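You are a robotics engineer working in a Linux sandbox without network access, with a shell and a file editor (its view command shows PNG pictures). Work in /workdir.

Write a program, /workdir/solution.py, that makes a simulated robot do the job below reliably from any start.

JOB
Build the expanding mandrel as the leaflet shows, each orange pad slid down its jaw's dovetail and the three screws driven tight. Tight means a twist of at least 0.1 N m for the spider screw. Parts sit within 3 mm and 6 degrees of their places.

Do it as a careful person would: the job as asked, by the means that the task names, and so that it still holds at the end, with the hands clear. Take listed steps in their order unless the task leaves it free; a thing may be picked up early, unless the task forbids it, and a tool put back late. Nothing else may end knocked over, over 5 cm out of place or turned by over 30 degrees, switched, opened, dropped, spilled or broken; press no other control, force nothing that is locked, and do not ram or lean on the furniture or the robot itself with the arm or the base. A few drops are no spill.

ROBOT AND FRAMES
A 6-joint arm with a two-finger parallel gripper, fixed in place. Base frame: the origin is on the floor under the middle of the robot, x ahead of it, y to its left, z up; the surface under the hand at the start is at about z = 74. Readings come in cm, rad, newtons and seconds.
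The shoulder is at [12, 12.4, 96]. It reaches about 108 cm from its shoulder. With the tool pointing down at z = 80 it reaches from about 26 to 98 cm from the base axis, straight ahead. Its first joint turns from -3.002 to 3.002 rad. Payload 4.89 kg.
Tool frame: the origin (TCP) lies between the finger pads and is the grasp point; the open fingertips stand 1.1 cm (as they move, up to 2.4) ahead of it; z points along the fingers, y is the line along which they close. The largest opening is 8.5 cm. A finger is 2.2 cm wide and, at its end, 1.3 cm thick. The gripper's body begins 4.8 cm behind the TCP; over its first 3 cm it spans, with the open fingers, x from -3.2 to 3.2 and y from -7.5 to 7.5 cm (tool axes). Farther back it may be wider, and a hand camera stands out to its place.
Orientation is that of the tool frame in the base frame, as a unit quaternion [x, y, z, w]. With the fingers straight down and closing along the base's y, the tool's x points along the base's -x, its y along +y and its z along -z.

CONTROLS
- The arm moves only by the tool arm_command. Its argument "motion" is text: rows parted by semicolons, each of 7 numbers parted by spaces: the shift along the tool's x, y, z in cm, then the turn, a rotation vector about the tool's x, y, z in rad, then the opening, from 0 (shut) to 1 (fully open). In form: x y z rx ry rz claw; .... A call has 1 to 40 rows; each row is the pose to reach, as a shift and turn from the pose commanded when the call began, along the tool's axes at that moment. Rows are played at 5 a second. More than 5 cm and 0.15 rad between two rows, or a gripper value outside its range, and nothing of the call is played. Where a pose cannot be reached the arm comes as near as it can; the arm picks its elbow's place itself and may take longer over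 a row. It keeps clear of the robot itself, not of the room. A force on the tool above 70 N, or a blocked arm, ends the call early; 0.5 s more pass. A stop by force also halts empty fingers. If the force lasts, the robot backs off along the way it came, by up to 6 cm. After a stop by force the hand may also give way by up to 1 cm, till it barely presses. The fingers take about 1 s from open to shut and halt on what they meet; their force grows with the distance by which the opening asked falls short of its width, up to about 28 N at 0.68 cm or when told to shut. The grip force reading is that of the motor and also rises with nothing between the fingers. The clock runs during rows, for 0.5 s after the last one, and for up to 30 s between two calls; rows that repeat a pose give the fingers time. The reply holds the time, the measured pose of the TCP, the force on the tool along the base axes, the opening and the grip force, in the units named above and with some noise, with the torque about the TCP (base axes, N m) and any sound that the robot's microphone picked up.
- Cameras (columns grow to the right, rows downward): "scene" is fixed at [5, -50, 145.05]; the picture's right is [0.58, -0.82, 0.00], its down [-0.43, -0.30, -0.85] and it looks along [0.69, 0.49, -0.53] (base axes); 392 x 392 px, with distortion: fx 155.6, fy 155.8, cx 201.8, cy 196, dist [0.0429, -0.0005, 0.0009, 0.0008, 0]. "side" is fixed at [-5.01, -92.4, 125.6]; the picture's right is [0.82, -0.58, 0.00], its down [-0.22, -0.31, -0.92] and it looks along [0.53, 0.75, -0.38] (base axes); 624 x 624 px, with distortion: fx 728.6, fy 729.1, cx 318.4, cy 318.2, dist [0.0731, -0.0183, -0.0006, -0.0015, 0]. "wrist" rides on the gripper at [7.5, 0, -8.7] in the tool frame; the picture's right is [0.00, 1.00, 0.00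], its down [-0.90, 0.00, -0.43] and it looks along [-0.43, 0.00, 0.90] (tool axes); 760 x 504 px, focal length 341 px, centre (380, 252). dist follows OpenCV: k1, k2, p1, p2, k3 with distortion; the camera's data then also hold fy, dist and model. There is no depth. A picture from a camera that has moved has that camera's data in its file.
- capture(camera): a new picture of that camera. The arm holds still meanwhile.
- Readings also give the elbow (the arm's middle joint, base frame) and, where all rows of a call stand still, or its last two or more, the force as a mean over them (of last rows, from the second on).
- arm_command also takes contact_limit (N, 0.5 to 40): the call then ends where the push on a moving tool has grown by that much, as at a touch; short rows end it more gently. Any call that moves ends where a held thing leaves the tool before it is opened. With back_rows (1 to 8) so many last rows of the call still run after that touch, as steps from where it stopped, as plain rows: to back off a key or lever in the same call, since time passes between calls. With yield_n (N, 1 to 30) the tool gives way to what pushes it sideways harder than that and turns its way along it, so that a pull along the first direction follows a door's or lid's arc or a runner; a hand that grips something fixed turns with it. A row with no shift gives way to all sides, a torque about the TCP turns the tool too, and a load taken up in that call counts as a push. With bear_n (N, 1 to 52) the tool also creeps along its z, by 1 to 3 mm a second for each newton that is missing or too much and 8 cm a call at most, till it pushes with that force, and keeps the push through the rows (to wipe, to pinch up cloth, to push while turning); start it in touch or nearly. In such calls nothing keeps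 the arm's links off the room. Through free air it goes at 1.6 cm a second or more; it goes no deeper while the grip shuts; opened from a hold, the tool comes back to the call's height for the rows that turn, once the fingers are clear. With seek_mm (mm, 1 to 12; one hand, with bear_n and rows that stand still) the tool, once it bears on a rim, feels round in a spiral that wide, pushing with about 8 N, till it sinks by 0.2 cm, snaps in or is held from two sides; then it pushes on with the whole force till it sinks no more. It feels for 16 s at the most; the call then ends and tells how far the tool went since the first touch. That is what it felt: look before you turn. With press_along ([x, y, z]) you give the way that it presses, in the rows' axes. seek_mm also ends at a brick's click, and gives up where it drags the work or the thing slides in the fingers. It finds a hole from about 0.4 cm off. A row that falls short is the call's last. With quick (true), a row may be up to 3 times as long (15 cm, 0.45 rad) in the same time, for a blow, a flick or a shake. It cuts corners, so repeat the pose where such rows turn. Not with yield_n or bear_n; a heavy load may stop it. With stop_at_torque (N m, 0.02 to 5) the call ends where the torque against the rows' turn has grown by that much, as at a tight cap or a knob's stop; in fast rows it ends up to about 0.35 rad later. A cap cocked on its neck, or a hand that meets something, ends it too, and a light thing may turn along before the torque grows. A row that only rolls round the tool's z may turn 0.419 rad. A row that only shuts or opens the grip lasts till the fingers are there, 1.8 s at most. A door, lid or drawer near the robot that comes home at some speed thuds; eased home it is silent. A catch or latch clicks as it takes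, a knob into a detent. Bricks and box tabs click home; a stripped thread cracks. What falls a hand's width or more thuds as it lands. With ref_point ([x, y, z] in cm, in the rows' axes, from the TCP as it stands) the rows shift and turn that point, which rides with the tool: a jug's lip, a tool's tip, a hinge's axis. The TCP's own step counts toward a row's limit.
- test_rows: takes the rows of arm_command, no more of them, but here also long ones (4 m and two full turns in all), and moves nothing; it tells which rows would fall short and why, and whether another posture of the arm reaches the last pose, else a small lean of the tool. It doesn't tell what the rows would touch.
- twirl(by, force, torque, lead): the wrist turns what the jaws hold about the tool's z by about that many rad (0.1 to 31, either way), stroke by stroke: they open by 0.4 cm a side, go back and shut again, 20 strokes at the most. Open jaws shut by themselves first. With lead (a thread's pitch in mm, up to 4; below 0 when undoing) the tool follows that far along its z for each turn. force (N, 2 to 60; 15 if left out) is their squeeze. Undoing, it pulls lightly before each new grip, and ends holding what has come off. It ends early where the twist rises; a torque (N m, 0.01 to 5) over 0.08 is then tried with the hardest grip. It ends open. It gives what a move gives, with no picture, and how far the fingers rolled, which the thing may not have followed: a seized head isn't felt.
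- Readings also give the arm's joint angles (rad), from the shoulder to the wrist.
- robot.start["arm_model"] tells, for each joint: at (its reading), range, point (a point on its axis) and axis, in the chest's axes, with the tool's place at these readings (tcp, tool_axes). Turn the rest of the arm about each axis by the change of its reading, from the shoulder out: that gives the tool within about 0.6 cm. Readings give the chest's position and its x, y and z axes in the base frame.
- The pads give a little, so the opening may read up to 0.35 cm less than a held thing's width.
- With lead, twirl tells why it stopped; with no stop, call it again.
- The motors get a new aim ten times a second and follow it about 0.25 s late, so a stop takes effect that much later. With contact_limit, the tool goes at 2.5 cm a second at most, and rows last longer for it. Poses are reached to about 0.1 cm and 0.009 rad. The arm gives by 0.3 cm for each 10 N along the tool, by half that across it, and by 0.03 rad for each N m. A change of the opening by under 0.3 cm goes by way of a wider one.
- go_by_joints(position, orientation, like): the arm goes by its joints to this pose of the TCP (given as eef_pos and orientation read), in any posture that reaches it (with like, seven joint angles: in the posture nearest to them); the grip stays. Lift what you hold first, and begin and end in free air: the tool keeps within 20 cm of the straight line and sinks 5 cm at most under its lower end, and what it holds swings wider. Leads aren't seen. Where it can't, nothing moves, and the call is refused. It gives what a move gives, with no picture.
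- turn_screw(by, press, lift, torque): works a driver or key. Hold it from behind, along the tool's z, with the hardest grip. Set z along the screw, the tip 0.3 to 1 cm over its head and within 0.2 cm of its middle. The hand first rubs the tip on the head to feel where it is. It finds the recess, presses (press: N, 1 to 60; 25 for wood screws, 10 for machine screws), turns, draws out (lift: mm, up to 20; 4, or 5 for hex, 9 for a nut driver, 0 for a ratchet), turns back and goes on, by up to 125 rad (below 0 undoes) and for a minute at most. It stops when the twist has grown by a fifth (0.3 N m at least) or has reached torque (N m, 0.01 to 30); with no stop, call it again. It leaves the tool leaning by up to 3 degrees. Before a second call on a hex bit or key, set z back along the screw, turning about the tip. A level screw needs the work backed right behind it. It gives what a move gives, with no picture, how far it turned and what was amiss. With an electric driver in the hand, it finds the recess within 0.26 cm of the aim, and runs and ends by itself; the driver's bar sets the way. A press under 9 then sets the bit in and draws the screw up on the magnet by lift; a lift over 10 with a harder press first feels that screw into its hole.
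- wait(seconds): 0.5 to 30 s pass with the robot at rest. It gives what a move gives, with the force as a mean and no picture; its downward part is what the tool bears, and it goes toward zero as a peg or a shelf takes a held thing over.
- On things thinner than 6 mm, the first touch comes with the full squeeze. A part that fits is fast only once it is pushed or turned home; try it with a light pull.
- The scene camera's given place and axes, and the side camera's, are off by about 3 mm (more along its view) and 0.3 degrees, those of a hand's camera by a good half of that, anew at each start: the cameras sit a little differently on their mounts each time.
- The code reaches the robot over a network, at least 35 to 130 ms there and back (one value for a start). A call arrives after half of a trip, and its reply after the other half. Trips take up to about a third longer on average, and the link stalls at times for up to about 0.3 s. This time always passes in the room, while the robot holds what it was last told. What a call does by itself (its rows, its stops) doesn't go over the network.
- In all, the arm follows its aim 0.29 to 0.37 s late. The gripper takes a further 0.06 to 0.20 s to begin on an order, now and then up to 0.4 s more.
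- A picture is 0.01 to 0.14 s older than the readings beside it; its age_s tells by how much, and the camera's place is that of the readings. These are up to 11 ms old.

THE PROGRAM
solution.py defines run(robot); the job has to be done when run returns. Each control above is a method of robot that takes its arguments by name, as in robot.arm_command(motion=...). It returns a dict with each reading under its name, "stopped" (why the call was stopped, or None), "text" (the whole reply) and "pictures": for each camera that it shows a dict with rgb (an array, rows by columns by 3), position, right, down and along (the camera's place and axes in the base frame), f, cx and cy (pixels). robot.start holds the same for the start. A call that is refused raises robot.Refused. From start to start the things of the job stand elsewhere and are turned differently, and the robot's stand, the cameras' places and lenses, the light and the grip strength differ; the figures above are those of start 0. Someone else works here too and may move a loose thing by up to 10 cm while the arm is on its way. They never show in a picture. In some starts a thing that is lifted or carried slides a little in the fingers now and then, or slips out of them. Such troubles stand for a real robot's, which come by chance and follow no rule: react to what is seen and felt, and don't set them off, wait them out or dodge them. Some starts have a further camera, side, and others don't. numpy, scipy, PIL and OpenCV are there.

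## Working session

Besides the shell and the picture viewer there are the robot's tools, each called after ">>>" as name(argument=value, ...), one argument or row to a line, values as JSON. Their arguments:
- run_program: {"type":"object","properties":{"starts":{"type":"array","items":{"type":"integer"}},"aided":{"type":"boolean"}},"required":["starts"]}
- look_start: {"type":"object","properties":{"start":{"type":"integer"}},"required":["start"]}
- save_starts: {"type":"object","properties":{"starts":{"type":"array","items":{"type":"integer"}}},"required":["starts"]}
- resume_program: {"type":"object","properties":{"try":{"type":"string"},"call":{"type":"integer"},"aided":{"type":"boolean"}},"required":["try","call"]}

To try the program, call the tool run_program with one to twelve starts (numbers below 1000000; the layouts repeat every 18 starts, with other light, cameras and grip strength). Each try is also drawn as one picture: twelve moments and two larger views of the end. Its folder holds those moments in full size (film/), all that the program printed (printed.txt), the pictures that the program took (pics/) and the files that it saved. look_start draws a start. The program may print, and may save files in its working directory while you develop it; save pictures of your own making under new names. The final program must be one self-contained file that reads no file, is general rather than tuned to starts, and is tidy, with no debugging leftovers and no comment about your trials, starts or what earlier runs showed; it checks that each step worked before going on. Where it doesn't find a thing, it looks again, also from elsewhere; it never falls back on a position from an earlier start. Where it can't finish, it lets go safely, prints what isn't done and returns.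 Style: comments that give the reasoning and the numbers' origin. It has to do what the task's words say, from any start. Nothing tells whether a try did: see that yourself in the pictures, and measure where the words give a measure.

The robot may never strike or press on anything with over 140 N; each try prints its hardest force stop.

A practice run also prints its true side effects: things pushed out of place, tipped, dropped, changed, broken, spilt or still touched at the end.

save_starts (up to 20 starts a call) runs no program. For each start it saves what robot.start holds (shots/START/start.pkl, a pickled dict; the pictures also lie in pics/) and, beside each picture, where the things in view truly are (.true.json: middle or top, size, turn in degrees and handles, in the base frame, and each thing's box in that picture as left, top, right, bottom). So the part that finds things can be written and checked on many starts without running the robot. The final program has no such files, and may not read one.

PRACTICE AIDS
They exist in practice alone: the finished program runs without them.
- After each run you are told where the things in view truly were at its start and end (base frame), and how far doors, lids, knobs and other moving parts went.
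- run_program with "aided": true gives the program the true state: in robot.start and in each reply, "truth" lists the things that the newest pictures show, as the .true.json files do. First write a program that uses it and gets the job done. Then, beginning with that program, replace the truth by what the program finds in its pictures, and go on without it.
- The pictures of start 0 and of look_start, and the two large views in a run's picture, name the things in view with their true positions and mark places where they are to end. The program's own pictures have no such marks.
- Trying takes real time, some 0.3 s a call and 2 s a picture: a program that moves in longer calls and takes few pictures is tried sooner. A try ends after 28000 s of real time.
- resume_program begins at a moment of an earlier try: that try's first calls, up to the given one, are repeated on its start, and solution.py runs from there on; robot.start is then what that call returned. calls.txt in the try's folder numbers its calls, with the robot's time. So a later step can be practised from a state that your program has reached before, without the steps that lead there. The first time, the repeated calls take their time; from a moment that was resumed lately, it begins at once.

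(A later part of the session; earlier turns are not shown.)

>>> run_program(
  starts=[140,158,176,132,135,137,138,139,141,142,143,145],
  aided=true,
)

```text
start 140: the program ran to its end; ended at 1384 s after 623 calls; force stops 1, the hardest at 70 N; side effects: none; picture: runs/033_start140/film.png
truly, at the start (base frame, cm): mandrel jaw middle [47.0, 72.2, 76.1], turned -115.0 degrees; orange rubber pad middle [11.1, 70.0, 75.7], turned 132.0 degrees; mandrel jaw middle [48.7, 94.0, 76.1], turned -98.0 degrees; orange rubber pad middle [2.4, 69.2, 75.7], turned -101.0 degrees; mandrel jaw middle [43.9, 77.8, 76.1], turned 17.0 degrees; orange rubber pad middle [-2.6, 63.9, 75.7], turned -66.0 degrees; mandrel jaw middle [18.4, 78.1, 76.1], turned -128.0 degrees; orange rubber pad middle [-11.4, 68.6, 75.7], turned -11.0 degrees; mandrel jaw middle [54.9, 68.2, 76.1], turned -71.0 degrees; orange rubber pad middle [15.2, 66.3, 75.7], turned 62.0 degrees; mandrel jaw middle [61.5, 59.9, 76.1], turned 168.0 degrees; orange rubber pad middle [-6.3, 73.3, 75.7], turned -91.0 degrees; green return spring middle [18.2, 57.1, 74.9], turned -52.0 degrees; white spreader cone middle [12.8, 85.6, 76.0], turned -19.0 degrees; blue retaining spider middle [-11.7, 93.0, 74.9], turned -29.0 degrees; spider screw middle [-4.3, 83.1, 74.9], turned -132.0 degrees
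truly, at the end (base frame, cm): mandrel jaw middle [32.7, 64.6, 78.7], turned -60.0 degrees; orange rubber pad middle [25.1, 77.8, 79.1], turned 120.0 degrees; mandrel jaw middle [32.7, 75.6, 78.7], turned 60.0 degrees; orange rubber pad middle [25.1, 62.3, 79.1], turned -120.0 degrees; mandrel jaw middle [36.0, 70.0, 78.7], turned 0.0 degrees; orange rubber pad middle [34.0, 62.4, 79.1], turned -60.0 degrees; mandrel jaw middle [23.2, 70.0, 78.7], turned -180.0 degrees; orange rubber pad middle [34.0, 77.6, 79.1], turned 60.0 degrees; mandrel jaw middle [26.3, 64.5, 78.7], turned -120.0 degrees; orange rubber pad middle [20.7, 70.0, 79.1], turned 180.0 degrees; mandrel jaw middle [26.3, 75.6, 78.7], turned 120.0 degrees; orange rubber pad middle [38.5, 70.1, 79.1], turned 0.0 degrees; green return spring middle [29.6, 70.1, 77.5], turned -54.0 degrees; white spreader cone middle [29.6, 70.1, 80.4], turned -20.0 degrees; blue retaining spider middle [28.0, 70.9, 83.4], turned -120.0 degrees; spider screw middle [29.5, 63.1, 82.6], turned 128.0 degrees
The mandrel is built and its screws are tight.

start 158: the program ran to its end; ended at 1820 s after 843 calls; force stops 1, the hardest at 70 N; side effects: none; picture: runs/033_start158/film.png
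truly, at the start (base frame, cm): mandrel jaw middle [47.0, 72.2, 76.1], turned -115.0 degrees; orange rubber pad middle [11.1, 70.0, 75.7], turned 132.0 degrees; mandrel jaw middle [48.7, 94.0, 76.1], turned -98.0 degrees; orange rubber pad middle [2.4, 69.2, 75.7], turned -101.0 degrees; mandrel jaw middle [43.9, 77.8, 76.1], turned 17.0 degrees; orange rubber pad middle [-2.6, 63.9, 75.7], turned -66.0 degrees; mandrel jaw middle [18.4, 78.1, 76.1], turned -128.0 degrees; orange rubber pad middle [-11.4, 68.6, 75.7], turned -11.0 degrees; mandrel jaw middle [54.9, 68.2, 76.1], turned -71.0 degrees; orange rubber pad middle [15.2, 66.3, 75.7], turned 62.0 degrees; mandrel jaw middle [61.5, 59.9, 76.1], turned 168.0 degrees; orange rubber pad middle [-6.3, 73.3, 75.7], turned -91.0 degrees; green return spring middle [18.2, 57.1, 74.9], turned -52.0 degrees; white spreader cone middle [12.8, 85.6, 76.0], turned -19.0 degrees; blue retaining spider middle [-11.7, 93.0, 74.9], turned -29.0 degrees; spider screw middle [-4.3, 83.1, 74.9], turned -132.0 degrees
truly, at the end (base frame, cm): mandrel jaw middle [32.8, 64.5, 78.7], turned -60.0 degrees; orange rubber pad middle [25.2, 77.8, 79.1], turned 121.0 degrees; mandrel jaw middle [26.3, 75.7, 78.7], turned 120.0 degrees; orange rubber pad middle [25.1, 62.3, 79.1], turned -120.0 degrees; mandrel jaw middle [36.0, 70.1, 78.7], turned 0.0 degrees; orange rubber pad middle [34.1, 62.3, 79.1], turned -59.0 degrees; mandrel jaw middle [23.2, 70.1, 78.7], turned 180.0 degrees; orange rubber pad middle [34.0, 77.7, 79.1], turned 60.0 degrees; mandrel jaw middle [26.4, 64.6, 78.7], turned -120.0 degrees; orange rubber pad middle [20.7, 70.1, 79.1], turned 180.0 degrees; mandrel jaw middle [32.7, 75.6, 78.7], turned 60.0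 degrees; orange rubber pad middle [38.4, 70.1, 79.1], turned 0.0 degrees; green return spring middle [29.6, 70.1, 77.5], turned -62.0 degrees; white spreader cone middle [29.6, 70.1, 80.4], turned -47.0 degrees; blue retaining spider middle [28.0, 71.0, 83.4], turned -120.0 degrees; spider screw middle [23.4, 73.6, 82.6], turned 137.0 degrees
The mandrel is built and its screws are tight.

start 176: the program ran to its end; ended at 1642 s after 779 calls; force stops 0; side effects: none; picture: runs/033_start176/film.png
truly, at the start (base frame, cm): mandrel jaw middle [47.0, 72.2, 76.1], turned -115.0 degrees; orange rubber pad middle [11.1, 70.0, 75.7], turned 132.0 degrees; mandrel jaw middle [48.7, 94.0, 76.1], turned -98.0 degrees; orange rubber pad middle [2.4, 69.2, 75.7], turned -101.0 degrees; mandrel jaw middle [43.9, 77.8, 76.1], turned 17.0 degrees; orange rubber pad middle [-2.6, 63.9, 75.7], turned -66.0 degrees; mandrel jaw middle [18.4, 78.1, 76.1], turned -128.0 degrees; orange rubber pad middle [-11.4, 68.6, 75.7], turned -11.0 degrees; mandrel jaw middle [54.9, 68.2, 76.1], turned -71.0 degrees; orange rubber pad middle [15.2, 66.3, 75.7], turned 62.0 degrees; mandrel jaw middle [61.5, 59.9, 76.1], turned 168.0 degrees; orange rubber pad middle [-6.3, 73.3, 75.7], turned -91.0 degrees; green return spring middle [18.2, 57.1, 74.9], turned -52.0 degrees; white spreader cone middle [12.8, 85.6, 76.0], turned -19.0 degrees; blue retaining spider middle [-11.7, 93.0, 74.9], turned -29.0 degrees; spider screw middle [-4.3, 83.1, 74.9], turned -132.0 degrees
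truly, at the end (base frame, cm): mandrel jaw middle [32.7, 64.5, 78.7], turned -61.0 degrees; orange rubber pad middle [25.0, 77.7, 79.1], turned 119.0 degrees; mandrel jaw middle [32.7, 75.6, 78.7], turned 60.0 degrees; orange rubber pad middle [24.9, 62.3, 79.1], turned -120.0 degrees; mandrel jaw middle [36.0, 70.0, 78.7], turned 0.0 degrees; orange rubber pad middle [33.9, 62.3, 79.1], turned -60.0 degrees; mandrel jaw middle [23.1, 70.1, 78.7], turned -179.0 degrees; orange rubber pad middle [33.9, 77.7, 79.1], turned 59.0 degrees; mandrel jaw middle [26.2, 64.5, 78.7], turned -120.0 degrees; orange rubber pad middle [20.6, 70.0, 79.1], turned -179.0 degrees; mandrel jaw middle [26.3, 75.6, 78.7], turned 120.0 degrees; orange rubber pad middle [38.4, 70.0, 79.1], turned 0.0 degrees; green return spring middle [29.5, 70.0, 77.5], turned -59.0 degrees; white spreader cone middle [29.5, 70.1, 80.4], turned -48.0 degrees; blue retaining spider middle [27.9, 70.9, 83.4], turned -120.0 degrees; spider screw middle [23.4, 73.6, 82.6], turned 114.0 degrees
The mandrel is built and its screws are tight.

start 132: the program ran to its end; ended at 1650 s after 599 calls; force stops 0; side effects: none; picture: runs/033_start132/film.png
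truly, at the start (base frame, cm): mandrel jaw middle [85.9, 10.7, 76.1], turned -129.0 degrees; orange rubber pad middle [54.4, 32.3, 75.7], turned 17.0 degrees; mandrel jaw middle [77.3, 8.7, 76.1], turned 161.0 degrees; orange rubber pad middle [65.1, 56.6, 75.7], turned -175.0 degrees; mandrel jaw middle [85.2, 26.2, 76.1], turned 124.0 degrees; orange rubber pad middle [52.8, 41.6, 75.7], turned -13.0 degrees; mandrel jaw middle [95.8, -8.5, 76.1], turned -72.0 degrees; orange rubber pad middle [81.2, 18.6, 75.7], turned -5.0 degrees; mandrel jaw middle [85.7, -1.8, 76.1], turned 42.0 degrees; orange rubber pad middle [45.5, 38.7, 75.7], turned -68.0 degrees; mandrel jaw middle [93.2, 0.7, 76.1], turned -101.0 degrees; orange rubber pad middle [58.6, 20.3, 75.7], turned 133.0 degrees; green return spring middle [85.8, 17.5, 74.9], turned 127.0 degrees; white spreader cone middle [67.4, 41.7, 76.0], turned -56.0 degrees; blue retaining spider middle [51.2, 52.7, 74.9], turned -180.0 degrees; spider screw middle [61.4, 51.5, 74.9], turned 123.0 degrees
truly, at the end (base frame, cm): mandrel jaw middle [68.8, 17.6, 78.7], turned -105.0 degrees; orange rubber pad middle [54.4, 32.3, 75.7], turned 17.0 degrees; mandrel jaw middle [65.9, 28.2, 78.7], turned 135.0 degrees; orange rubber pad middle [65.1, 56.6, 75.7], turned -175.0 degrees; mandrel jaw middle [82.4, 29.1, 75.2], turned 137.0 degrees; orange rubber pad middle [52.8, 41.6, 75.7], turned -13.0 degrees; mandrel jaw middle [72.0, 29.8, 78.7], turned 75.0 degrees; orange rubber pad middle [81.2, 18.6, 75.7], turned -5.0 degrees; mandrel jaw middle [74.9, 19.1, 78.7], turned -45.0 degrees; orange rubber pad middle [45.5, 38.7, 75.7], turned -68.0 degrees; mandrel jaw middle [76.6, 25.3, 78.7], turned 15.0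 degrees; orange rubber pad middle [58.6, 20.3, 75.7], turned 133.0 degrees; green return spring middle [70.3, 23.7, 77.5], turned 144.0 degrees; white spreader cone middle [67.4, 41.7, 76.0], turned -56.0 degrees; blue retaining spider middle [51.2, 52.7, 74.9], turned -180.0 degrees; spider screw middle [61.4, 51.5, 74.9], turned 123.0 degrees
Stopped: a jaw would not go into its place
Not done: 1 jaw(s) not fitted, 6 pad(s) not fitted, 1 cone(s) not fitted, 1 spider(s) not fitted, 3 screw(s) not fitted, 3 screw(s) not tight

start 135: the program ran to its end; ended at 1875 s after 793 calls; force stops 0; side effects: none; picture: runs/033_start135/film.png
truly, at the start (base frame, cm): mandrel jaw middle [90.2, 9.0, 76.1], turned -31.0 degrees; orange rubber pad middle [50.7, 25.6, 75.7], turned -99.0 degrees; mandrel jaw middle [79.4, 2.0, 76.1], turned -9.0 degrees; orange rubber pad middle [29.6, 51.5, 75.7], turned -1.0 degrees; mandrel jaw middle [86.5, -2.0, 76.1], turned 178.0 degrees; orange rubber pad middle [33.2, 44.0, 75.7], turned -59.0 degrees; mandrel jaw middle [77.6, 21.8, 76.1], turned 66.0 degrees; orange rubber pad middle [52.3, 36.5, 75.7], turned -147.0 degrees; mandrel jaw middle [81.7, 14.1, 76.1], turned -58.0 degrees; orange rubber pad middle [41.8, 39.6, 75.7], turned 1.0 degrees; mandrel jaw middle [100.3, 4.0, 76.1], turned 77.0 degrees; orange rubber pad middle [41.9, 33.7, 75.7], turned -75.0 degrees; green return spring middle [67.7, 12.7, 74.9], turned -139.0 degrees; white spreader cone middle [64.5, 51.7, 76.0], turned 91.0 degrees; blue retaining spider middle [46.8, 54.8, 74.9], turned 86.0 degrees; spider screw middle [60.0, 40.0, 74.9], turned 100.0 degrees
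truly, at the end (base frame, cm): mandrel jaw middle [63.8, 17.5, 78.7], turned -105.0 degrees; orange rubber pad middle [74.1, 26.0, 79.1], turned 15.0 degrees; mandrel jaw middle [71.6, 25.3, 78.7], turned 15.0 degrees; orange rubber pad middle [71.7, 17.5, 79.1], turned -44.0 degrees; mandrel jaw middle [60.9, 28.2, 78.7], turned 135.0 degrees; orange rubber pad middle [67.6, 32.4, 79.1], turned 74.0 degrees; mandrel jaw middle [67.0, 29.9, 78.7], turned 75.0 degrees; orange rubber pad middle [59.1, 29.9, 79.1], turned 135.0 degrees; mandrel jaw middle [69.9, 19.2, 78.7], turned -44.0 degrees; orange rubber pad middle [56.7, 21.3, 79.1], turned -165.0 degrees; mandrel jaw middle [59.2, 22.0, 78.7], turned -165.0 degrees; orange rubber pad middle [63.1, 15.2, 79.1], turned -105.0 degrees; green return spring middle [65.3, 23.8, 77.5], turned -134.0 degrees; white spreader cone middle [65.4, 23.7, 80.4], turned 75.0 degrees; blue retaining spider middle [67.1, 23.2, 83.4], turned 75.0 degrees; spider screw middle [63.6, 30.5, 83.2], turned -70.0 degrees
Stopped: a driver is not to be found
Not done: 3 screw(s) not tight, the driver is not in its block

start 137: the program ran to its end; ended at 1369 s after 514 calls; force stops 0; side effects: none; picture: runs/033_start137/film.png
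truly, at the start (base frame, cm): mandrel jaw middle [85.6, 15.4, 76.1], turned 0.0 degrees; orange rubber pad middle [51.4, 35.7, 75.7], turned -176.0 degrees; mandrel jaw middle [75.5, 15.5, 76.1], turned 154.0 degrees; orange rubber pad middle [59.7, 48.9, 75.7], turned 58.0 degrees; mandrel jaw middle [93.6, 11.5, 76.1], turned -95.0 degrees; orange rubber pad middle [47.4, 41.9, 75.7], turned 36.0 degrees; mandrel jaw middle [83.5, 22.2, 76.1], turned 123.0 degrees; orange rubber pad middle [48.6, 53.4, 75.7], turned -107.0 degrees; mandrel jaw middle [80.8, 32.1, 76.1], turned 121.0 degrees; orange rubber pad middle [33.8, 48.6, 75.7], turned 68.0 degrees; mandrel jaw middle [81.9, 8.5, 76.1], turned -53.0 degrees; orange rubber pad middle [39.0, 42.9, 75.7], turned -122.0 degrees; green return spring middle [50.5, 63.1, 74.9], turned -128.0 degrees; white spreader cone middle [65.9, 64.6, 76.0], turned 20.0 degrees; blue retaining spider middle [39.0, 66.9, 74.9], turned -72.0 degrees; spider screw middle [66.9, 22.3, 74.9], turned 116.0 degrees
truly, at the end (base frame, cm): mandrel jaw middle [87.7, 24.4, 76.3], turned -45.0 degrees; orange rubber pad middle [51.4, 35.7, 75.7], turned -176.0 degrees; mandrel jaw middle [71.5, 35.3, 78.7], turned 16.0 degrees; orange rubber pad middle [59.7, 48.9, 75.7], turned 58.0 degrees; mandrel jaw middle [63.8, 27.5, 78.7], turned -105.0 degrees; orange rubber pad middle [47.4, 41.9, 75.7], turned 36.0 degrees; mandrel jaw middle [60.8, 38.3, 78.7], turned 135.0 degrees; orange rubber pad middle [48.6, 53.4, 75.7], turned -107.0 degrees; mandrel jaw middle [84.5, 34.1, 75.7], turned 117.0 degrees; orange rubber pad middle [33.8, 48.6, 75.7], turned 68.0 degrees; mandrel jaw middle [69.9, 29.2, 78.7], turned -45.0 degrees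; orange rubber pad middle [39.0, 42.9, 75.7], turned -122.0 degrees; green return spring middle [65.4, 33.7, 77.5], turned -137.0 degrees; white spreader cone middle [65.9, 64.6, 76.0], turned 20.0 degrees; blue retaining spider middle [39.0, 66.9, 74.9], turned -72.0 degrees; spider screw middle [65.8, 22.0, 74.4], turned 66.0 degrees
Stopped: a jaw would not go into its place
Not done: 3 jaw(s) not fitted, 6 pad(s) not fitted, 1 cone(s) not fitted, 1 spider(s) not fitted, 3 screw(s) not fitted, 3 screw(s) not tight

start 138: the program ran to its end; ended at 2701 s after 1243 calls; force stops 8, the hardest at 70 N; side effects: mandrel tools power is still touched; pressed on mandrel bench with the arm or base; picture: runs/033_start138/film.png
truly, at the start (base frame, cm): mandrel jaw middle [38.0, 20.7, 76.1], turned 87.0 degrees; orange rubber pad middle [42.2, 45.8, 75.7], turned 25.0 degrees; mandrel jaw middle [90.6, -14.4, 76.1], turned 12.0 degrees; orange rubber pad middle [41.2, 38.4, 75.7], turned -3.0 degrees; mandrel jaw middle [72.2, -14.6, 76.1], turned 162.0 degrees; orange rubber pad middle [33.2, 26.3, 75.7], turned 5.0 degrees; mandrel jaw middle [79.0, -9.0, 76.1], turned 80.0 degrees; orange rubber pad middle [70.4, 8.8, 75.7], turned -82.0 degrees; mandrel jaw middle [72.2, -3.0, 76.1], turned 125.0 degrees; orange rubber pad middle [30.5, 34.5, 75.7], turned -164.0 degrees; mandrel jaw middle [61.5, -3.0, 76.1], turned 59.0 degrees; orange rubber pad middle [59.5, 49.0, 75.7], turned -148.0 degrees; green return spring middle [59.4, 27.5, 74.9], turned 97.0 degrees; white spreader cone middle [54.9, 34.9, 76.0], turned 180.0 degrees; blue retaining spider middle [28.1, 51.3, 74.9], turned -125.0 degrees; spider screw middle [74.7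, 2.6, 74.9], turned 70.0 degrees
truly, at the end (base frame, cm): mandrel jaw middle [59.9, 9.2, 78.7], turned -46.0 degrees; orange rubber pad middle [64.0, 15.9, 79.1], turned 15.0 degrees; mandrel jaw middle [61.6, 15.3, 78.7], turned 15.0 degrees; orange rubber pad middle [46.8, 11.3, 79.1], turned -165.0 degrees; mandrel jaw middle [53.7, 7.6, 78.7], turned -105.0 degrees; orange rubber pad middle [49.1, 19.9, 79.1], turned 136.0 degrees; mandrel jaw middle [50.9, 18.2, 78.7], turned 135.0 degrees; orange rubber pad middle [61.6, 7.4, 79.1], turned -46.0 degrees; mandrel jaw middle [49.2, 12.0, 78.7], turned -165.0 degrees; orange rubber pad middle [57.7, 22.2, 79.1], turned 75.0 degrees; mandrel jaw middle [57.1, 19.8, 78.7], turned 75.0 degrees; orange rubber pad middle [53.0, 5.3, 79.1], turned -106.0 degrees; green return spring middle [55.3, 13.7, 77.5], turned 80.0 degrees; white spreader cone middle [55.4, 13.6, 80.4], turned 166.0 degrees; blue retaining spider middle [55.0, 15.3, 83.4], turned -165.0 degrees; spider screw middle [62.2, 11.9, 82.9], turned -143.0 degrees
^^^^^^^^^^^^^^^^^^^^^^^^^^^^^^^^^^^^^^^^^^^^^^^^^^^
  File "solution.py", line 1147, in slide
    if not self.play(poses + poses[-1:], **({'contact_limit': force} if force else {})):
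           ~~~~~~~~~^^^^^^^^^^^^^^^^^^^^^^^^^^^^^^^^^^^^^^^^^^^^^^^^^^^^^^^^^^^^^^^^^^^
  File "solution.py", line 2254, in _pi
    return _p2(self, poses, **o)
  File "solution.py", line 2171, in _p
    if self.reply['t'] - self.robot.start['t'] > _LIMIT: raise RuntimeError('dev time limit')
                                                         ^^^^^^^^^^^^^^^^^^^^^^^^^^^^^^^^^^^^
RuntimeError: dev time limit

start 139: the program ran to its end; ended at 2040 s after 687 calls; force stops 1, the hardest at 70 N; side effects: none; picture: runs/033_start139/film.png
truly, at the start (base frame, cm): mandrel jaw middle [13.6, 54.4, 76.1], turned 12.0 degrees; orange rubber pad middle [2.1, 59.6, 75.7], turned -136.0 degrees; mandrel jaw middle [59.1, 68.3, 76.1], turned 42.0 degrees; orange rubber pad middle [-3.1, 63.4, 75.7], turned 142.0 degrees; mandrel jaw middle [50.5, 88.3, 76.1], turned 171.0 degrees; orange rubber pad middle [-13.8, 70.7, 75.7], turned -63.0 degrees; mandrel jaw middle [52.9, 70.7, 76.1], turned 93.0 degrees; orange rubber pad middle [-18.5, 64.7, 75.7], turned -42.0 degrees; mandrel jaw middle [35.6, 56.6, 76.1], turned -48.0 degrees; orange rubber pad middle [-11.0, 58.4, 75.7], turned 31.0 degrees; mandrel jaw middle [43.4, 67.3, 76.1], turned -16.0 degrees; orange rubber pad middle [7.0, 60.9, 75.7], turned -125.0 degrees; green return spring middle [31.6, 77.8, 74.9], turned 153.0 degrees; white spreader cone middle [-1.7, 78.6, 76.0], turned -97.0 degrees; blue retaining spider middle [-23.5, 83.2, 74.9], turned 1.0 degrees; spider screw middle [29.8, 71.1, 74.9], turned -120.0 degrees
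truly, at the end (base frame, cm): mandrel jaw middle [22.2, 61.0, 78.7], turned -59.0 degrees; orange rubber pad middle [14.4, 74.3, 79.1], turned 120.0 degrees; mandrel jaw middle [22.2, 72.1, 78.7], turned 60.0 degrees; orange rubber pad middle [23.5, 74.3, 79.1], turned 60.0 degrees; mandrel jaw middle [12.5, 66.5, 78.7], turned 180.0 degrees; orange rubber pad middle [27.8, 66.4, 79.1], turned 0.0 degrees; mandrel jaw middle [15.7, 72.1, 78.7], turned 120.0 degrees; orange rubber pad middle [14.6, 58.8, 79.1], turned -120.0 degrees; mandrel jaw middle [25.3, 66.5, 78.7], turned 0.0 degrees; orange rubber pad middle [23.5, 58.9, 79.1], turned -59.0 degrees; mandrel jaw middle [15.7, 61.0, 78.7], turned -120.0 degrees; orange rubber pad middle [10.0, 66.5, 79.1], turned 179.0 degrees; green return spring middle [19.0, 66.5, 77.5], turned 153.0 degrees; white spreader cone middle [18.9, 66.5, 80.4], turned -135.0 degrees; blue retaining spider middle [18.9, 64.8, 83.4], turned 0.0 degrees; spider screw middle [28.4, 72.1, 74.4], turned -171.0 degrees
Stopped: a screw would not go into its place
Not done: 1 screw(s) not fitted, 3 screw(s) not tight

start 141: the program ran to its end; ended at 1954 s after 869 calls; force stops 0; side effects: none; picture: runs/033_start141/film.png
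truly, at the start (base frame, cm): mandrel jaw middle [82.1, 14.7, 76.1], turned -175.0 degrees; orange rubber pad middle [56.2, 31.6, 75.7], turned -135.0 degrees; mandrel jaw middle [89.4, 11.1, 76.1], turned -101.0 degrees; orange rubber pad middle [46.6, 53.8, 75.7], turned -29.0 degrees; mandrel jaw middle [82.4, 9.0, 76.1], turned -36.0 degrees; orange rubber pad middle [35.9, 53.4, 75.7], turned -6.0 degrees; mandrel jaw middle [68.4, 15.7, 76.1], turned 136.0 degrees; orange rubber pad middle [75.1, 14.2, 75.7], turned 156.0 degrees; mandrel jaw middle [108.6, 12.0, 76.1], turned -126.0 degrees; orange rubber pad middle [48.5, 38.2, 75.7], turned -108.0 degrees; mandrel jaw middle [95.2, 7.5, 76.1], turned -86.0 degrees; orange rubber pad middle [49.6, 61.5, 75.7], turned -39.0 degrees; green return spring middle [84.2, 22.4, 74.9], turned -178.0 degrees; white spreader cone middle [64.5, 50.6, 76.0], turned -28.0 degrees; blue retaining spider middle [64.6, 70.2, 74.9], turned -158.0 degrees; spider screw middle [61.3, 23.0, 74.9], turned 155.0 degrees
truly, at the end (base frame, cm): mandrel jaw middle [68.8, 22.5, 78.7], turned -105.0 degrees; orange rubber pad middle [61.7, 26.3, 79.1], turned -165.0 degrees; mandrel jaw middle [76.5, 30.3, 78.7], turned 15.0 degrees; orange rubber pad middle [64.3, 34.9, 79.1], turned 135.0 degrees; mandrel jaw middle [75.0, 24.2, 78.7], turned -45.0 degrees; orange rubber pad middle [68.2, 20.1, 79.1], turned -105.0 degrees; mandrel jaw middle [64.2, 27.0, 78.7], turned -165.0 degrees; orange rubber pad middle [76.8, 22.5, 79.1], turned -45.0 degrees; mandrel jaw middle [66.0, 33.2, 78.7], turned 135.0 degrees; orange rubber pad middle [79.0, 31.0, 79.1], turned 18.0 degrees; mandrel jaw middle [72.1, 35.0, 78.7], turned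 75.0 degrees; orange rubber pad middle [72.7, 37.4, 79.1], turned 75.0 degrees; green return spring middle [70.5, 28.8, 77.5], turned -158.0 degrees; white spreader cone middle [70.4, 28.7, 80.4], turned -43.0 degrees; blue retaining spider middle [70.0, 30.3, 83.4], turned -165.0 degrees; spider screw middle [65.5, 23.7, 83.2], turned 155.0 degrees
Stopped: the screws would not all be driven, and the driver put back
Not done: 3 screw(s) not tight, the driver is not in its block

start 142: the program ran to its end; ended at 1356 s after 623 calls; force stops 0; side effects: none; picture: runs/033_start142/film.png
truly, at the start (base frame, cm): mandrel jaw middle [80.1, 12.6, 76.1], turned 30.0 degrees; orange rubber pad middle [68.9, 31.6, 75.7], turned 103.0 degrees; mandrel jaw middle [78.2, -2.4, 76.1], turned 111.0 degrees; orange rubber pad middle [56.2, 34.0, 75.7], turned 44.0 degrees; mandrel jaw middle [101.6, -1.6, 76.1], turned -107.0 degrees; orange rubber pad middle [39.2, 29.9, 75.7], turned -27.0 degrees; mandrel jaw middle [82.7, -15.0, 76.1], turned -123.0 degrees; orange rubber pad middle [62.3, 27.5, 75.7], turned 120.0 degrees; mandrel jaw middle [66.1, -0.9, 76.1], turned 96.0 degrees; orange rubber pad middle [55.4, 44.2, 75.7], turned 77.0 degrees; mandrel jaw middle [88.4, -1.1, 76.1], turned 79.0 degrees; orange rubber pad middle [52.9, 9.8, 75.7], turned -176.0 degrees; green return spring middle [47.8, 25.7, 74.9], turned -135.0 degrees; white spreader cone middle [67.9, 42.9, 76.0], turned -171.0 degrees; blue retaining spider middle [41.8, 48.2, 74.9], turned 180.0 degrees; spider screw middle [61.8, 2.7, 74.9], turned 34.0 degrees
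truly, at the end (base frame, cm): mandrel jaw middle [71.5, 15.4, 78.7], turned 15.0 degrees; orange rubber pad middle [73.9, 16.1, 79.1], turned 15.0 degrees; mandrel jaw middle [70.0, 9.2, 78.7], turned -45.0 degrees; orange rubber pad middle [67.8, 22.1, 79.1], turned 75.0 degrees; mandrel jaw middle [59.3, 12.0, 78.7], turned -165.0 degrees; orange rubber pad middle [63.2, 5.1, 79.1], turned -105.0 degrees; mandrel jaw middle [63.8, 7.5, 78.7], turned -105.0 degrees; orange rubber pad middle [59.2, 20.0, 79.1], turned 134.0 degrees; mandrel jaw middle [60.9, 18.2, 78.7], turned 134.0 degrees; orange rubber pad middle [71.8, 7.5, 79.1], turned -45.0 degrees; mandrel jaw middle [67.1, 19.8, 78.7], turned 75.0 degrees; orange rubber pad middle [56.9, 11.4, 79.1], turned -165.0 degrees; green return spring middle [65.3, 13.7, 77.5], turned -140.0 degrees; white spreader cone middle [65.5, 13.7, 80.4], turned 178.0 degrees; blue retaining spider middle [65.0, 15.3, 83.4], turned -165.0 degrees; spider screw middle [60.5, 8.7, 82.6], turned -38.0 degrees
The mandrel is built and its screws are tight.

start 143: the program ran to its end; ended at 1519 s after 716 calls; force stops 0; side effects: none; picture: runs/033_start143/film.png
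truly, at the start (base frame, cm): mandrel jaw middle [88.0, 3.5, 76.1], turned -163.0 degrees; orange rubber pad middle [55.2, 24.3, 75.7], turned -152.0 degrees; mandrel jaw middle [72.2, -1.5, 76.1], turned -100.0 degrees; orange rubber pad middle [38.4, 33.6, 75.7], turned 175.0 degrees; mandrel jaw middle [91.1, -18.6, 76.1], turned -113.0 degrees; orange rubber pad middle [68.5, 27.3, 75.7], turned -117.0 degrees; mandrel jaw middle [65.3, 3.0, 76.1], turned -28.0 degrees; orange rubber pad middle [56.9, 31.2, 75.7], turned -71.0 degrees; mandrel jaw middle [81.5, -10.1, 76.1], turned -49.0 degrees; orange rubber pad middle [45.7, 27.0, 75.7], turned 115.0 degrees; mandrel jaw middle [86.8, 10.6, 76.1], turned -16.0 degrees; orange rubber pad middle [37.3, 41.1, 75.7], turned -136.0 degrees; green return spring middle [74.4, 25.3, 74.9], turned -104.0 degrees; white spreader cone middle [71.9, 37.4, 76.0], turned 82.0 degrees; blue retaining spider middle [54.8, 52.7, 74.9], turned -56.0 degrees; spider screw middle [90.2, -8.4, 74.9], turned -80.0 degrees
truly, at the end (base frame, cm): mandrel jaw middle [75.0, 9.1, 78.7], turned -45.0 degrees; orange rubber pad middle [61.8, 11.3, 79.1], turned -165.0 degrees; mandrel jaw middle [68.8, 7.5, 78.7], turned -105.0 degrees; orange rubber pad middle [79.1, 15.9, 79.1], turned 15.0 degrees; mandrel jaw middle [64.2, 12.0, 78.7], turned -165.0 degrees; orange rubber pad middle [64.2, 19.9, 79.1], turned 135.0 degrees; mandrel jaw middle [65.9, 18.2, 78.7], turned 135.0 degrees; orange rubber pad middle [68.1, 5.2, 79.1], turned -105.0 degrees; mandrel jaw middle [72.1, 20.0, 78.7], turned 75.0 degrees; orange rubber pad middle [72.8, 22.4, 79.1], turned 76.0 degrees; mandrel jaw middle [76.7, 15.4, 78.7], turned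 15.0 degrees; orange rubber pad middle [76.8, 7.3, 79.1], turned -44.0 degrees; white spreader cone middle [70.4, 13.8, 80.4], turned 65.0 degrees; blue retaining spider middle [69.2, 12.5, 83.4], turned -45.0 degrees; spider screw middle [68.6, 20.5, 82.6], turned -111.0 degrees; spider screw middle [65.5, 8.8, 82.6], turned 12.0 degrees
The mandrel is built and its screws are tight.

start 145: the program ran to its end; ended at 1436 s after 708 calls; force stops 0; side effects: none; picture: runs/033_start145/film.png
truly, at the start (base frame, cm): mandrel jaw middle [73.1, 17.1, 76.1], turned -112.0 degrees; orange rubber pad middle [47.5, 17.9, 75.7], turned -44.0 degrees; mandrel jaw middle [81.4, 22.7, 76.1], turned -134.0 degrees; orange rubber pad middle [38.0, 29.5, 75.7], turned 158.0 degrees; mandrel jaw middle [92.3, -9.0, 76.1], turned 126.0 degrees; orange rubber pad middle [40.0, 41.6, 75.7], turned -107.0 degrees; mandrel jaw middle [70.7, 4.0, 76.1], turned -53.0 degrees; orange rubber pad middle [41.4, 52.7, 75.7], turned -149.0 degrees; mandrel jaw middle [80.5, -0.1, 76.1], turned -158.0 degrees; orange rubber pad middle [64.4, 39.9, 75.7], turned -5.0 degrees; mandrel jaw middle [56.6, 5.3, 76.1], turned -23.0 degrees; orange rubber pad middle [27.0, 45.0, 75.7], turned 49.0 degrees; green return spring middle [47.5, 29.5, 74.9], turned -77.0 degrees; white spreader cone middle [51.4, 41.7, 76.0], turned -55.0 degrees; blue retaining spider middle [57.5, 60.7, 74.9], turned 89.0 degrees; spider screw middle [87.0, 22.9, 74.9], turned -64.0 degrees
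truly, at the end (base frame, cm): mandrel jaw middle [64.9, 14.2, 78.7], turned -45.0 degrees; orange rubber pad middle [58.1, 9.9, 79.1], turned -105.0 degrees; mandrel jaw middle [55.9, 23.2, 78.7], turned 135.0 degrees; orange rubber pad middle [54.2, 24.9, 79.1], turned 135.0 degrees; mandrel jaw middle [62.1, 24.9, 78.7], turned 75.0 degrees; orange rubber pad middle [52.0, 16.3, 79.1], turned -165.0 degrees; mandrel jaw middle [66.7, 20.3, 78.7], turned 15.0 degrees; orange rubber pad middle [62.7, 27.3, 79.1], turned 75.0 degrees; mandrel jaw middle [54.3, 17.0, 78.7], turned -165.0 degrees; orange rubber pad middle [66.6, 12.4, 79.1], turned -45.0 degrees; mandrel jaw middle [58.8, 12.4, 78.7], turned -105.0 degrees; orange rubber pad middle [69.2, 21.0, 79.1], turned 16.0 degrees; green return spring middle [60.3, 18.6, 77.5], turned -89.0 degrees; white spreader cone middle [60.4, 18.6, 80.4], turned -69.0 degrees; blue retaining spider middle [62.1, 18.2, 83.4], turned 75.0 degrees; spider screw middle [67.2, 16.9, 82.6], turned -146.0 degrees
The mandrel is built and its screws are tight.
```

```bash
cd /workdir
for r in 140 158; do echo == $r; grep -n -B7 -A3 -E 'force on the tool|above 70|70 N' runs/033_start$r/log.txt | sed -E 's/ +/ /g' | cut -c1-190 | head -14; done; grep -h slant runs/033_start1{40,58,76}/log.txt | sed -E 's/ +/ /g'
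```

```text
== 140
499- 1225 < stand_driver = None
500- 1225 plan <driver [50.58 85.04 74.5 ] y90.2 r0 s0> Plan(driver cost0.8 open5.5 pitch-0.4) 0.1s
501- 1235 < take Plan(driver cost0.8 open5.5 pitch-0.4) = True
502- 1235 > drive [29.59 63.03 83.1 ]
503- 1253 stop [ 29.63 62.78 103.15] goal [ 29.59 62.73 101.96] [0.0, 0.3, -3.6] gap 4.33 stopped in row 17: the 
504- 1253 < find_recess [ 29.59 62.73 102.36] = True
505- 1263 drove [ 29.72 62.75 102.33] [2.0, 0.9, 8.6] [0.01, -0.51, 0.08] None []
506: 1269 drove [ 29.66 62.6 102.35] [-0.9, -0.4, -0.8] [-0.05, -0.03, 0.0] stopped in row 28: the force on the tool passed its limit at 70 N (the readings are from after the stop); the comm
507- 1269 < drive = True
508- 1269 > drive [35.65 73.53 83.1 ]
509- 1283 stop [ 35.65 73.32 103.18] goal [ 35.65 73.23 101.96] [-0.3, 0.8, -2.4] gap 4.44 stopped in row 15: the 
== 158
619- 1743 stop [50.5 84.42 93.79] goal [50.61 84.46 93.32] [-0.4, 0.6, -1.6] gap 4.35 stopped in row 5: the 
620- 1743 < insert [50.61 85.1 74.5 ] = 0.07
621- 1748 plan <driver [50.61 85.1 74.5 ] y90.2 r0 s0> Plan(driver cost0.8 open5.5 pitch-0.4) 0.1s
622- 1761 < take Plan(driver cost0.8 open5.5 pitch-0.4) = True
623- 1761 > drive [23.54 73.62 83.1 ]
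624- 1775 stop [ 23.54 73.33 102.93] goal [ 23.54 73.34 101.89] [0.3, -0.3, -3.1] gap 4.47 stopped in row 17: the 
625- 1775 < find_recess [ 23.54 73.34 102.29] = True
626: 1780 drove [ 23.38 73.34 102.3 ] [0.7, 0.3, -2.9] [0.16, -0.21, 0.22] stopped in row 23: the force on the tool passed its limit at 70 N (the readings are from after the stop); the comma
627- 1780 < drive = True
628- 1809 stop [50.67 84.91 93.71] goal [50.61 84.82 93.29] [-1.0, 1.1, -1.8] gap 4.47 stopped in row 5: the 
629- 1809 < insert [50.61 85.1 74.5 ] = 0.02
 936 fit measure_slant <screw [17.49 71.26 73.71] y4.1 r0 s0> moved [ 0.03 -0.49 -0.29] 25.2deg sup 0.46
 936 fit measure_slant <screw [17.46 72.34 74.28] y-6.5 r1 s0> moved [ 0.11 -0.01 0.01] 16.5deg sup 0.41
 936 fit measure_slant <screw [17.46 72.3 74.15] y-90.9 r1 s0> moved [ 0.03 0.01 -0.03] 5.2deg sup 0.65
 936 fit measure_slant <screw [17.62 71.29 73.93] y7.3 r0 s0> moved [-0.09 -0.34 -0.07] 18.1deg sup 0.33
 936 fit measure_slant <screw [18.65 71.09 74.34] y-71.3 r1 s0> moved [-0.12 -0.08 0.07] 14.6deg sup 0.46
 936 fit measure_slant <screw [17.46 72.33 74.09] y-94.3 r1 s0> moved [-0.03 0.02 -0.09] 4.5deg sup 0.62
 936 fit measure_slant <screw [17.86 72. 73.71] y-8.2 r0 s0> moved [-0.05 -0.05 -0.29] 14.8deg sup 0.34
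 936 fit measure_slant <screw [17.04 70.72 74.34] y37.8 r1 s0> moved [ 0.12 -0.09 0.06] 14.0deg sup 0.46
 936 fit measure_slant <screw [17.46 72.3 74.15] y-95.2 r1 s0> moved [ 0. 0.02 -0.03] 6.8deg sup 0.64
 936 slant True <screw [17.47 72.3 74.18] y-124.6 r1 s16> tilt 40 [17.51 71.27 75.4 ]
 958 fit measure_slant <screw [59. 82.49 74.03] y34.7 r0 s0> moved [-0.02 0.01 0.03] 19.8deg sup 0.62
 958 fit measure_slant <screw [59.17 81.88 74.52] y-164.3 r1 s0> moved [ 0.05 -0.01 0.24] 29.4deg sup 0.54
 958 fit measure_slant <screw [59.09 81.9 74.1 ] y102.2 r1 s0> moved [-0.02 0.05 -0.08] 7.1deg sup 0.50
 958 fit measure_slant <screw [59. 82.49 74.03] y34.7 r0 s0> moved [-0. -0.01 0.03] 17.8deg sup 0.60
 958 fit measure_slant <screw [59.08 82.22 74.16] y-160.8 r1 s0> moved [-0.01 0.31 -0.12] 25.1deg sup 0.64
 958 fit measure_slant <screw [59.09 81.9 74.1 ] y97.1 r1 s0> moved [-0.01 0.05 -0.08] 3.6deg sup 0.50
 958 slant True <screw [59.11 82.48 74. ] y0.0 r0 s16> tilt 0 [59.11 82.48 75.6 ]
 1020 fit measure_slant <screw [17.28 71.48 73.85] y9.5 r0 s0> moved [ 0.17 -0.18 -0.15] 17.9deg sup 0.38
 1020 fit measure_slant <screw [17.3 72.38 74.21] y-56.8 r1 s0> moved [-0.03 -0.04 -0.06] 8.7deg sup 0.46
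 1020 fit measure_slant <screw [17.49 72.34 74. ] y-97.9 r1 s0> moved [ 0.09 -0.03 -0.18] 8.5deg sup 0.57
 1020 fit measure_slant <screw [17.94 71.42 73.45] y-14.8 r0 s0> moved [ 0.38 -0.08 -0.55] 18.5deg sup 0.59
 1020 fit measure_slant <screw [18.6 71.14 73.78] y-171.1 r1 s0> moved [-0.1 0. -0.49] 7.9deg sup 0.43
 1020 fit measure_slant <screw [17.49 72.33 74.03] y-99.3 r1 s0> moved [-0.04 -0.02 -0.15] 3.5deg sup 0.57
 1020 fit measure_slant <screw [18.23 71.83 73.86] y4.2 r0 s0> moved [ 0.06 -0.13 -0.14] 6.8deg sup 0.37
 1020 fit measure_slant <screw [17.59 72.4 74.27] y-60.6 r1 s0> moved [ 0. -0.07 -0.01] 7.5deg sup 0.48
 1020 fit measure_slant <screw [17.46 72.34 74.02] y-67.7 r1 s0> moved [-0.05 -0.04 -0.16] 11.5deg sup 0.50
 1020 slant True <screw [17.46 72.42 74.19] y-66.9 r1 s16> tilt 43 [17.54 71.33 75.36]
 1003 fit measure_slant <screw [59.34 83.3 73.06] y-14.3 r0 s0> moved [ 0.25 0.74 -0.94] 16.6deg sup 0.80
 1003 fit measure_slant <screw [59.06 82.21 73.71] y142.1 r1 s0> moved [ 0.13 0.22 -0.57] 22.3deg sup 0.65
 1003 fit measure_slant <screw [58.87 81.95 74.08] y75.7 r1 s0> moved [-0.02 -0.01 -0.1 ] 11.4deg sup 0.65
 1003 fit measure_slant <screw [59.34 83.31 73.05] y-15.1 r0 s0> moved [ 0.3 0.77 -0.95] 15.7deg sup 0.82
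 1003 fit measure_slant <screw [59.04 82.14 73.77] y140.0 r1 s0> moved [ 0.18 0.19 -0.5 ] 22.0deg sup 0.64
 1003 fit measure_slant <screw [58.89 81.95 74.06] y75.8 r1 s0> moved [ 0.01 -0.02 -0.12] 10.6deg sup 0.65
 1003 fit measure_slant <screw [59.33 83.28 73.08] y-17.4 r0 s0> moved [ 0.22 0.76 -0.92] 16.2deg sup 0.82
 1003 fit measure_slant <screw [59.1 82.45 73.38] y114.2 r1 s0> moved [ 0.15 0.47 -0.89] 11.6deg sup 0.64
 1003 fit measure_slant <screw [59.42 83.96 73.43] y-106.8 r1 s0> moved [ 0.03 0.34 -0.75] 6.1deg sup 0.80
 1003 slant True <screw [59.08 82.47 74.21] y92.5 r1 s16> tilt 50 [59.45 83.64 75.25]
 1059 fit measure_slant <screw [59.57 83.02 73.26] y-2.9 r0 s0> moved [ 0.44 0.49 -0.74] 11.4deg sup 0.80
 1059 fit measure_slant <screw [59.02 82.27 73.58] y84.9 r1 s0> moved [ 0.18 0.27 -0.7 ] 10.6deg sup 0.68
 1059 fit measure_slant <screw [59.83 83.55 73.76] y-130.7 r1 s0> moved [ 0.04 0.13 -0.42] 3.1deg sup 0.74
 1059 fit measure_slant <screw [59.55 82.99 73.32] y-3.9 r0 s0> moved [ 0.4 0.4 -0.68] 9.4deg sup 0.78
 1059 fit measure_slant <screw [59.03 82.29 73.55] y87.0 r1 s0> moved [ 0.23 0.25 -0.72] 10.9deg sup 0.68
 1059 fit measure_slant <screw [58.74 82.1 73.94] y50.6 r1 s0> moved [ 0.09 0.09 -0.24] 8.7deg sup 0.56
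 1059 fit measure_slant <screw [59.62 83.05 73.19] y9.8 r0 s0> moved [ 0.35 0.33 -0.81] 11.1deg sup 0.83
 1059 fit measure_slant <screw [58.96 82.2 73.69] y87.0 r1 s0> moved [ 0.26 0.21 -0.59] 12.0deg sup 0.67
 1059 fit measure_slant <screw [59.87 83.54 73.75] y-130.2 r1 s0> moved [ 0.04 0.1 -0.43] 2.9deg sup 0.74
 1059 slant True <screw [59.12 82.48 74.2 ] y90.2 r1 s15> tilt 46 [59.87 83.36 75.31]
 1138 fit measure_slant <screw [18.04 71.91 73.79] y10.0 r0 s0> moved [-0.12 -0.09 -0.21] 21.9deg sup 0.49
 1138 fit measure_slant <screw [18.66 71.22 74.22] y176.0 r1 s0> moved [-0.23 -0.17 -0.06] 6.2deg sup 0.61
 1138 fit measure_slant <screw [16.95 71.69 74.16] y30.7 r1 s0> moved [-0.19 -0.09 -0.02] 11.8deg sup 0.47
 1138 fit measure_slant <screw [17.71 72.33 74.25] y3.0 r0 s0> moved [0.17 0.18 0.25] 11.2deg sup 0.47
 1138 fit measure_slant <screw [18.41 70.9 74.11] y150.2 r1 s0> moved [-0.1 -0.15 -0.17] 8.4deg sup 0.55
 1138 fit measure_slant <screw [17.47 72.37 74.04] y-83.9 r1 s0> moved [-0.02 -0.03 -0.14] 5.2deg sup 0.70
 1138 fit measure_slant <screw [17.16 71.66 73.93] y-5.6 r0 s0> moved [-0.01 0.13 -0.07] 10.5deg sup 0.49
 1138 fit measure_slant <screw [17.43 72.42 74.05] y-71.0 r1 s0> moved [-0.04 -0.09 -0.23] 18.9deg sup 0.60
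 1138 fit measure_slant <screw [17.48 72.37 74.05] y-80.7 r1 s0> moved [ 0.06 -0.01 -0.13] 5.0deg sup 0.71
 1138 slant True <screw [17.49 72.38 74.18] y-87.1 r1 s16> tilt 38 [17.49 71.38 75.43]
 1159 fit measure_slant <screw [17.09 71.91 74.08] y4.1 r0 s0> moved [-0.01 -0.05 0.08] 3.4deg sup 0.33
 1159 fit measure_slant <screw [17.51 72.45 74.02] y-42.5 r1 s0> moved [ 0.07 -0.05 -0.25] 16.4deg sup 0.57
 1159 fit measure_slant <screw [17.52 72.45 74. ] y-84.4 r1 s0> moved [ 0.1 0.07 -0.18] 3.5deg sup 0.69
 1159 fit measure_slant <screw [17.62 71.3 73.64] y13.6 r0 s0> moved [ 0.17 -0.28 -0.36] 6.9deg sup 0.67
 1159 fit measure_slant <screw [17.54 72.55 74.1 ] y-47.9 r1 s0> moved [ 0. 0.05 -0.17] 3.6deg sup 0.66
 1159 fit measure_slant <screw [17.52 72.44 74. ] y-84.4 r1 s0> moved [-0.02 0.08 -0.18] 6.1deg sup 0.71
 1159 fit measure_slant <screw [18.08 71.9 73.8 ] y3.0 r0 s0> moved [-0.08 -0.11 -0.2 ] 5.7deg sup 0.50
 1159 fit measure_slant <screw [18.86 71.43 73.93] y-151.2 r1 s0> moved [-0.15 -0.07 -0.34] 2.7deg sup 0.51
 1159 fit measure_slant <screw [17. 71.71 73.98] y35.9 r1 s0> moved [-0.13 -0.03 -0.2 ] 14.3deg sup 0.52
 1159 slant True <screw [17.52 72.45 74.19] y-76.1 r1 s16> tilt 43 [17.55 71.36 75.36]
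 912 fit measure_slant <screw [17.08 71.69 74.09] y-6.0 r0 s0> moved [ 0.07 -0.07 0.09] 6.2deg sup 0.47
 912 fit measure_slant <screw [17.18 72.32 74.36] y-76.8 r1 s0> moved [-0.08 -0.05 0.09] 11.7deg sup 0.52
 912 fit measure_slant <screw [17.29 72.31 74.07] y-112.0 r1 s0> moved [-0.08 0.03 -0.11] 14.2deg sup 0.70
 912 fit measure_slant <screw [17.25 72.02 74.39] y13.6 r0 s0> moved [-0.08 -0.05 0.39] 5.2deg sup 0.47
 912 fit measure_slant <screw [18.76 71.72 74.28] y-145.7 r1 s0> moved [0.03 0.05 0.01] 8.1deg sup 0.56
 912 fit measure_slant <screw [17.35 72.21 74.31] y-104.1 r1 s0> moved [-0.02 0.01 0.13] 8.8deg sup 0.52
 912 fit measure_slant <screw [17.59 71.25 73.86] y-0.2 r0 s0> moved [ 0.05 -0.32 -0.14] 10.4deg sup 0.45
 912 fit measure_slant <screw [18.39 70.91 74.06] y-163.6 r1 s0> moved [-0.18 -0.14 -0.22] 4.4deg sup 0.51
 912 fit measure_slant <screw [17.31 72.3 74.07] y-89.4 r1 s0> moved [-0.01 0.06 -0.11] 3.0deg sup 0.68
 912 slant True <screw [17.3 72.31 74.19] y-113.4 r1 s16> tilt 42 [17.35 71.24 75.38]
 935 fit measure_slant <screw [58.88 82.5 73.96] y0.9 r0 s0> moved [-0.02 0.07 -0.04] 2.4deg sup 0.79
 935 fit measure_slant <screw [58.93 82.19 73.89] y-177.5 r1 s0> moved [-0.01 0.34 -0.39] 18.3deg sup 0.77
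 935 fit measure_slant <screw [58.61 83.45 74.2 ] y-80.8 r1 s0> moved [-0.11 -0.14 0.02] 4.5deg sup 0.74
 935 fit measure_slant <screw [58.88 82.49 73.96] y-0.3 r0 s0> moved [-0. 0.1 -0.04] 4.1deg sup 0.80
 935 fit measure_slant <screw [59. 81.92 74.25] y-177.8 r1 s0> moved [ 0.04 0.12 -0.03] 12.6deg sup 0.67
 935 fit measure_slant <screw [58.65 83.43 74.18] y-77.0 r1 s0> moved [-0.04 -0.06 -0. ] 2.7deg sup 0.64
 935 slant True <screw [58.88 82.44 74. ] y0.0 r0 s16> tilt 0 [58.88 82.44 75.6 ]
 1046 fit measure_slant <screw [17.76 71.9 73.94] y10.2 r0 s0> moved [-0.21 -0.03 -0.06] 13.1deg sup 0.40
 1046 fit measure_slant <screw [18.62 71.11 74.21] y-138.0 r1 s0> moved [-0.14 -0.13 -0.07] 7.2deg sup 0.47
 1046 fit measure_slant <screw [18.55 71.13 74.25] y146.8 r1 s0> moved [ 0.18 -0.1 0.07] 11.4deg sup 0.46
 1046 fit measure_slant <screw [17.31 72.13 74.4 ] y26.7 r0 s0> moved [-0. 0.06 0.4 ] 9.4deg sup 0.48
 1046 fit measure_slant <screw [18.62 71.39 73.73] y-170.0 r1 s0> moved [-0.13 -0.29 -0.54] 11.1deg sup 0.49
 1046 fit measure_slant <screw [17.35 72.24 74.06] y-88.8 r1 s0> moved [ 0.03 -0.05 -0.12] 1.8deg sup 0.70
 1046 fit measure_slant <screw [17.12 71.51 73.55] y-22.3 r0 s0> moved [ 0.01 -0.1 -0.45] 13.1deg sup 0.43
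 1046 fit measure_slant <screw [18.4 71.03 74.13] y159.2 r1 s0> moved [-0.11 -0.12 -0.14] 9.6deg sup 0.51
 1046 fit measure_slant <screw [17.35 72.24 74.05] y-90.6 r1 s0> moved [ 0.08 -0.07 -0.13] 1.7deg sup 0.69
 1046 slant True <screw [17.35 72.23 74.18] y-90.1 r1 s16> tilt 39 [17.35 71.23 75.43]
```

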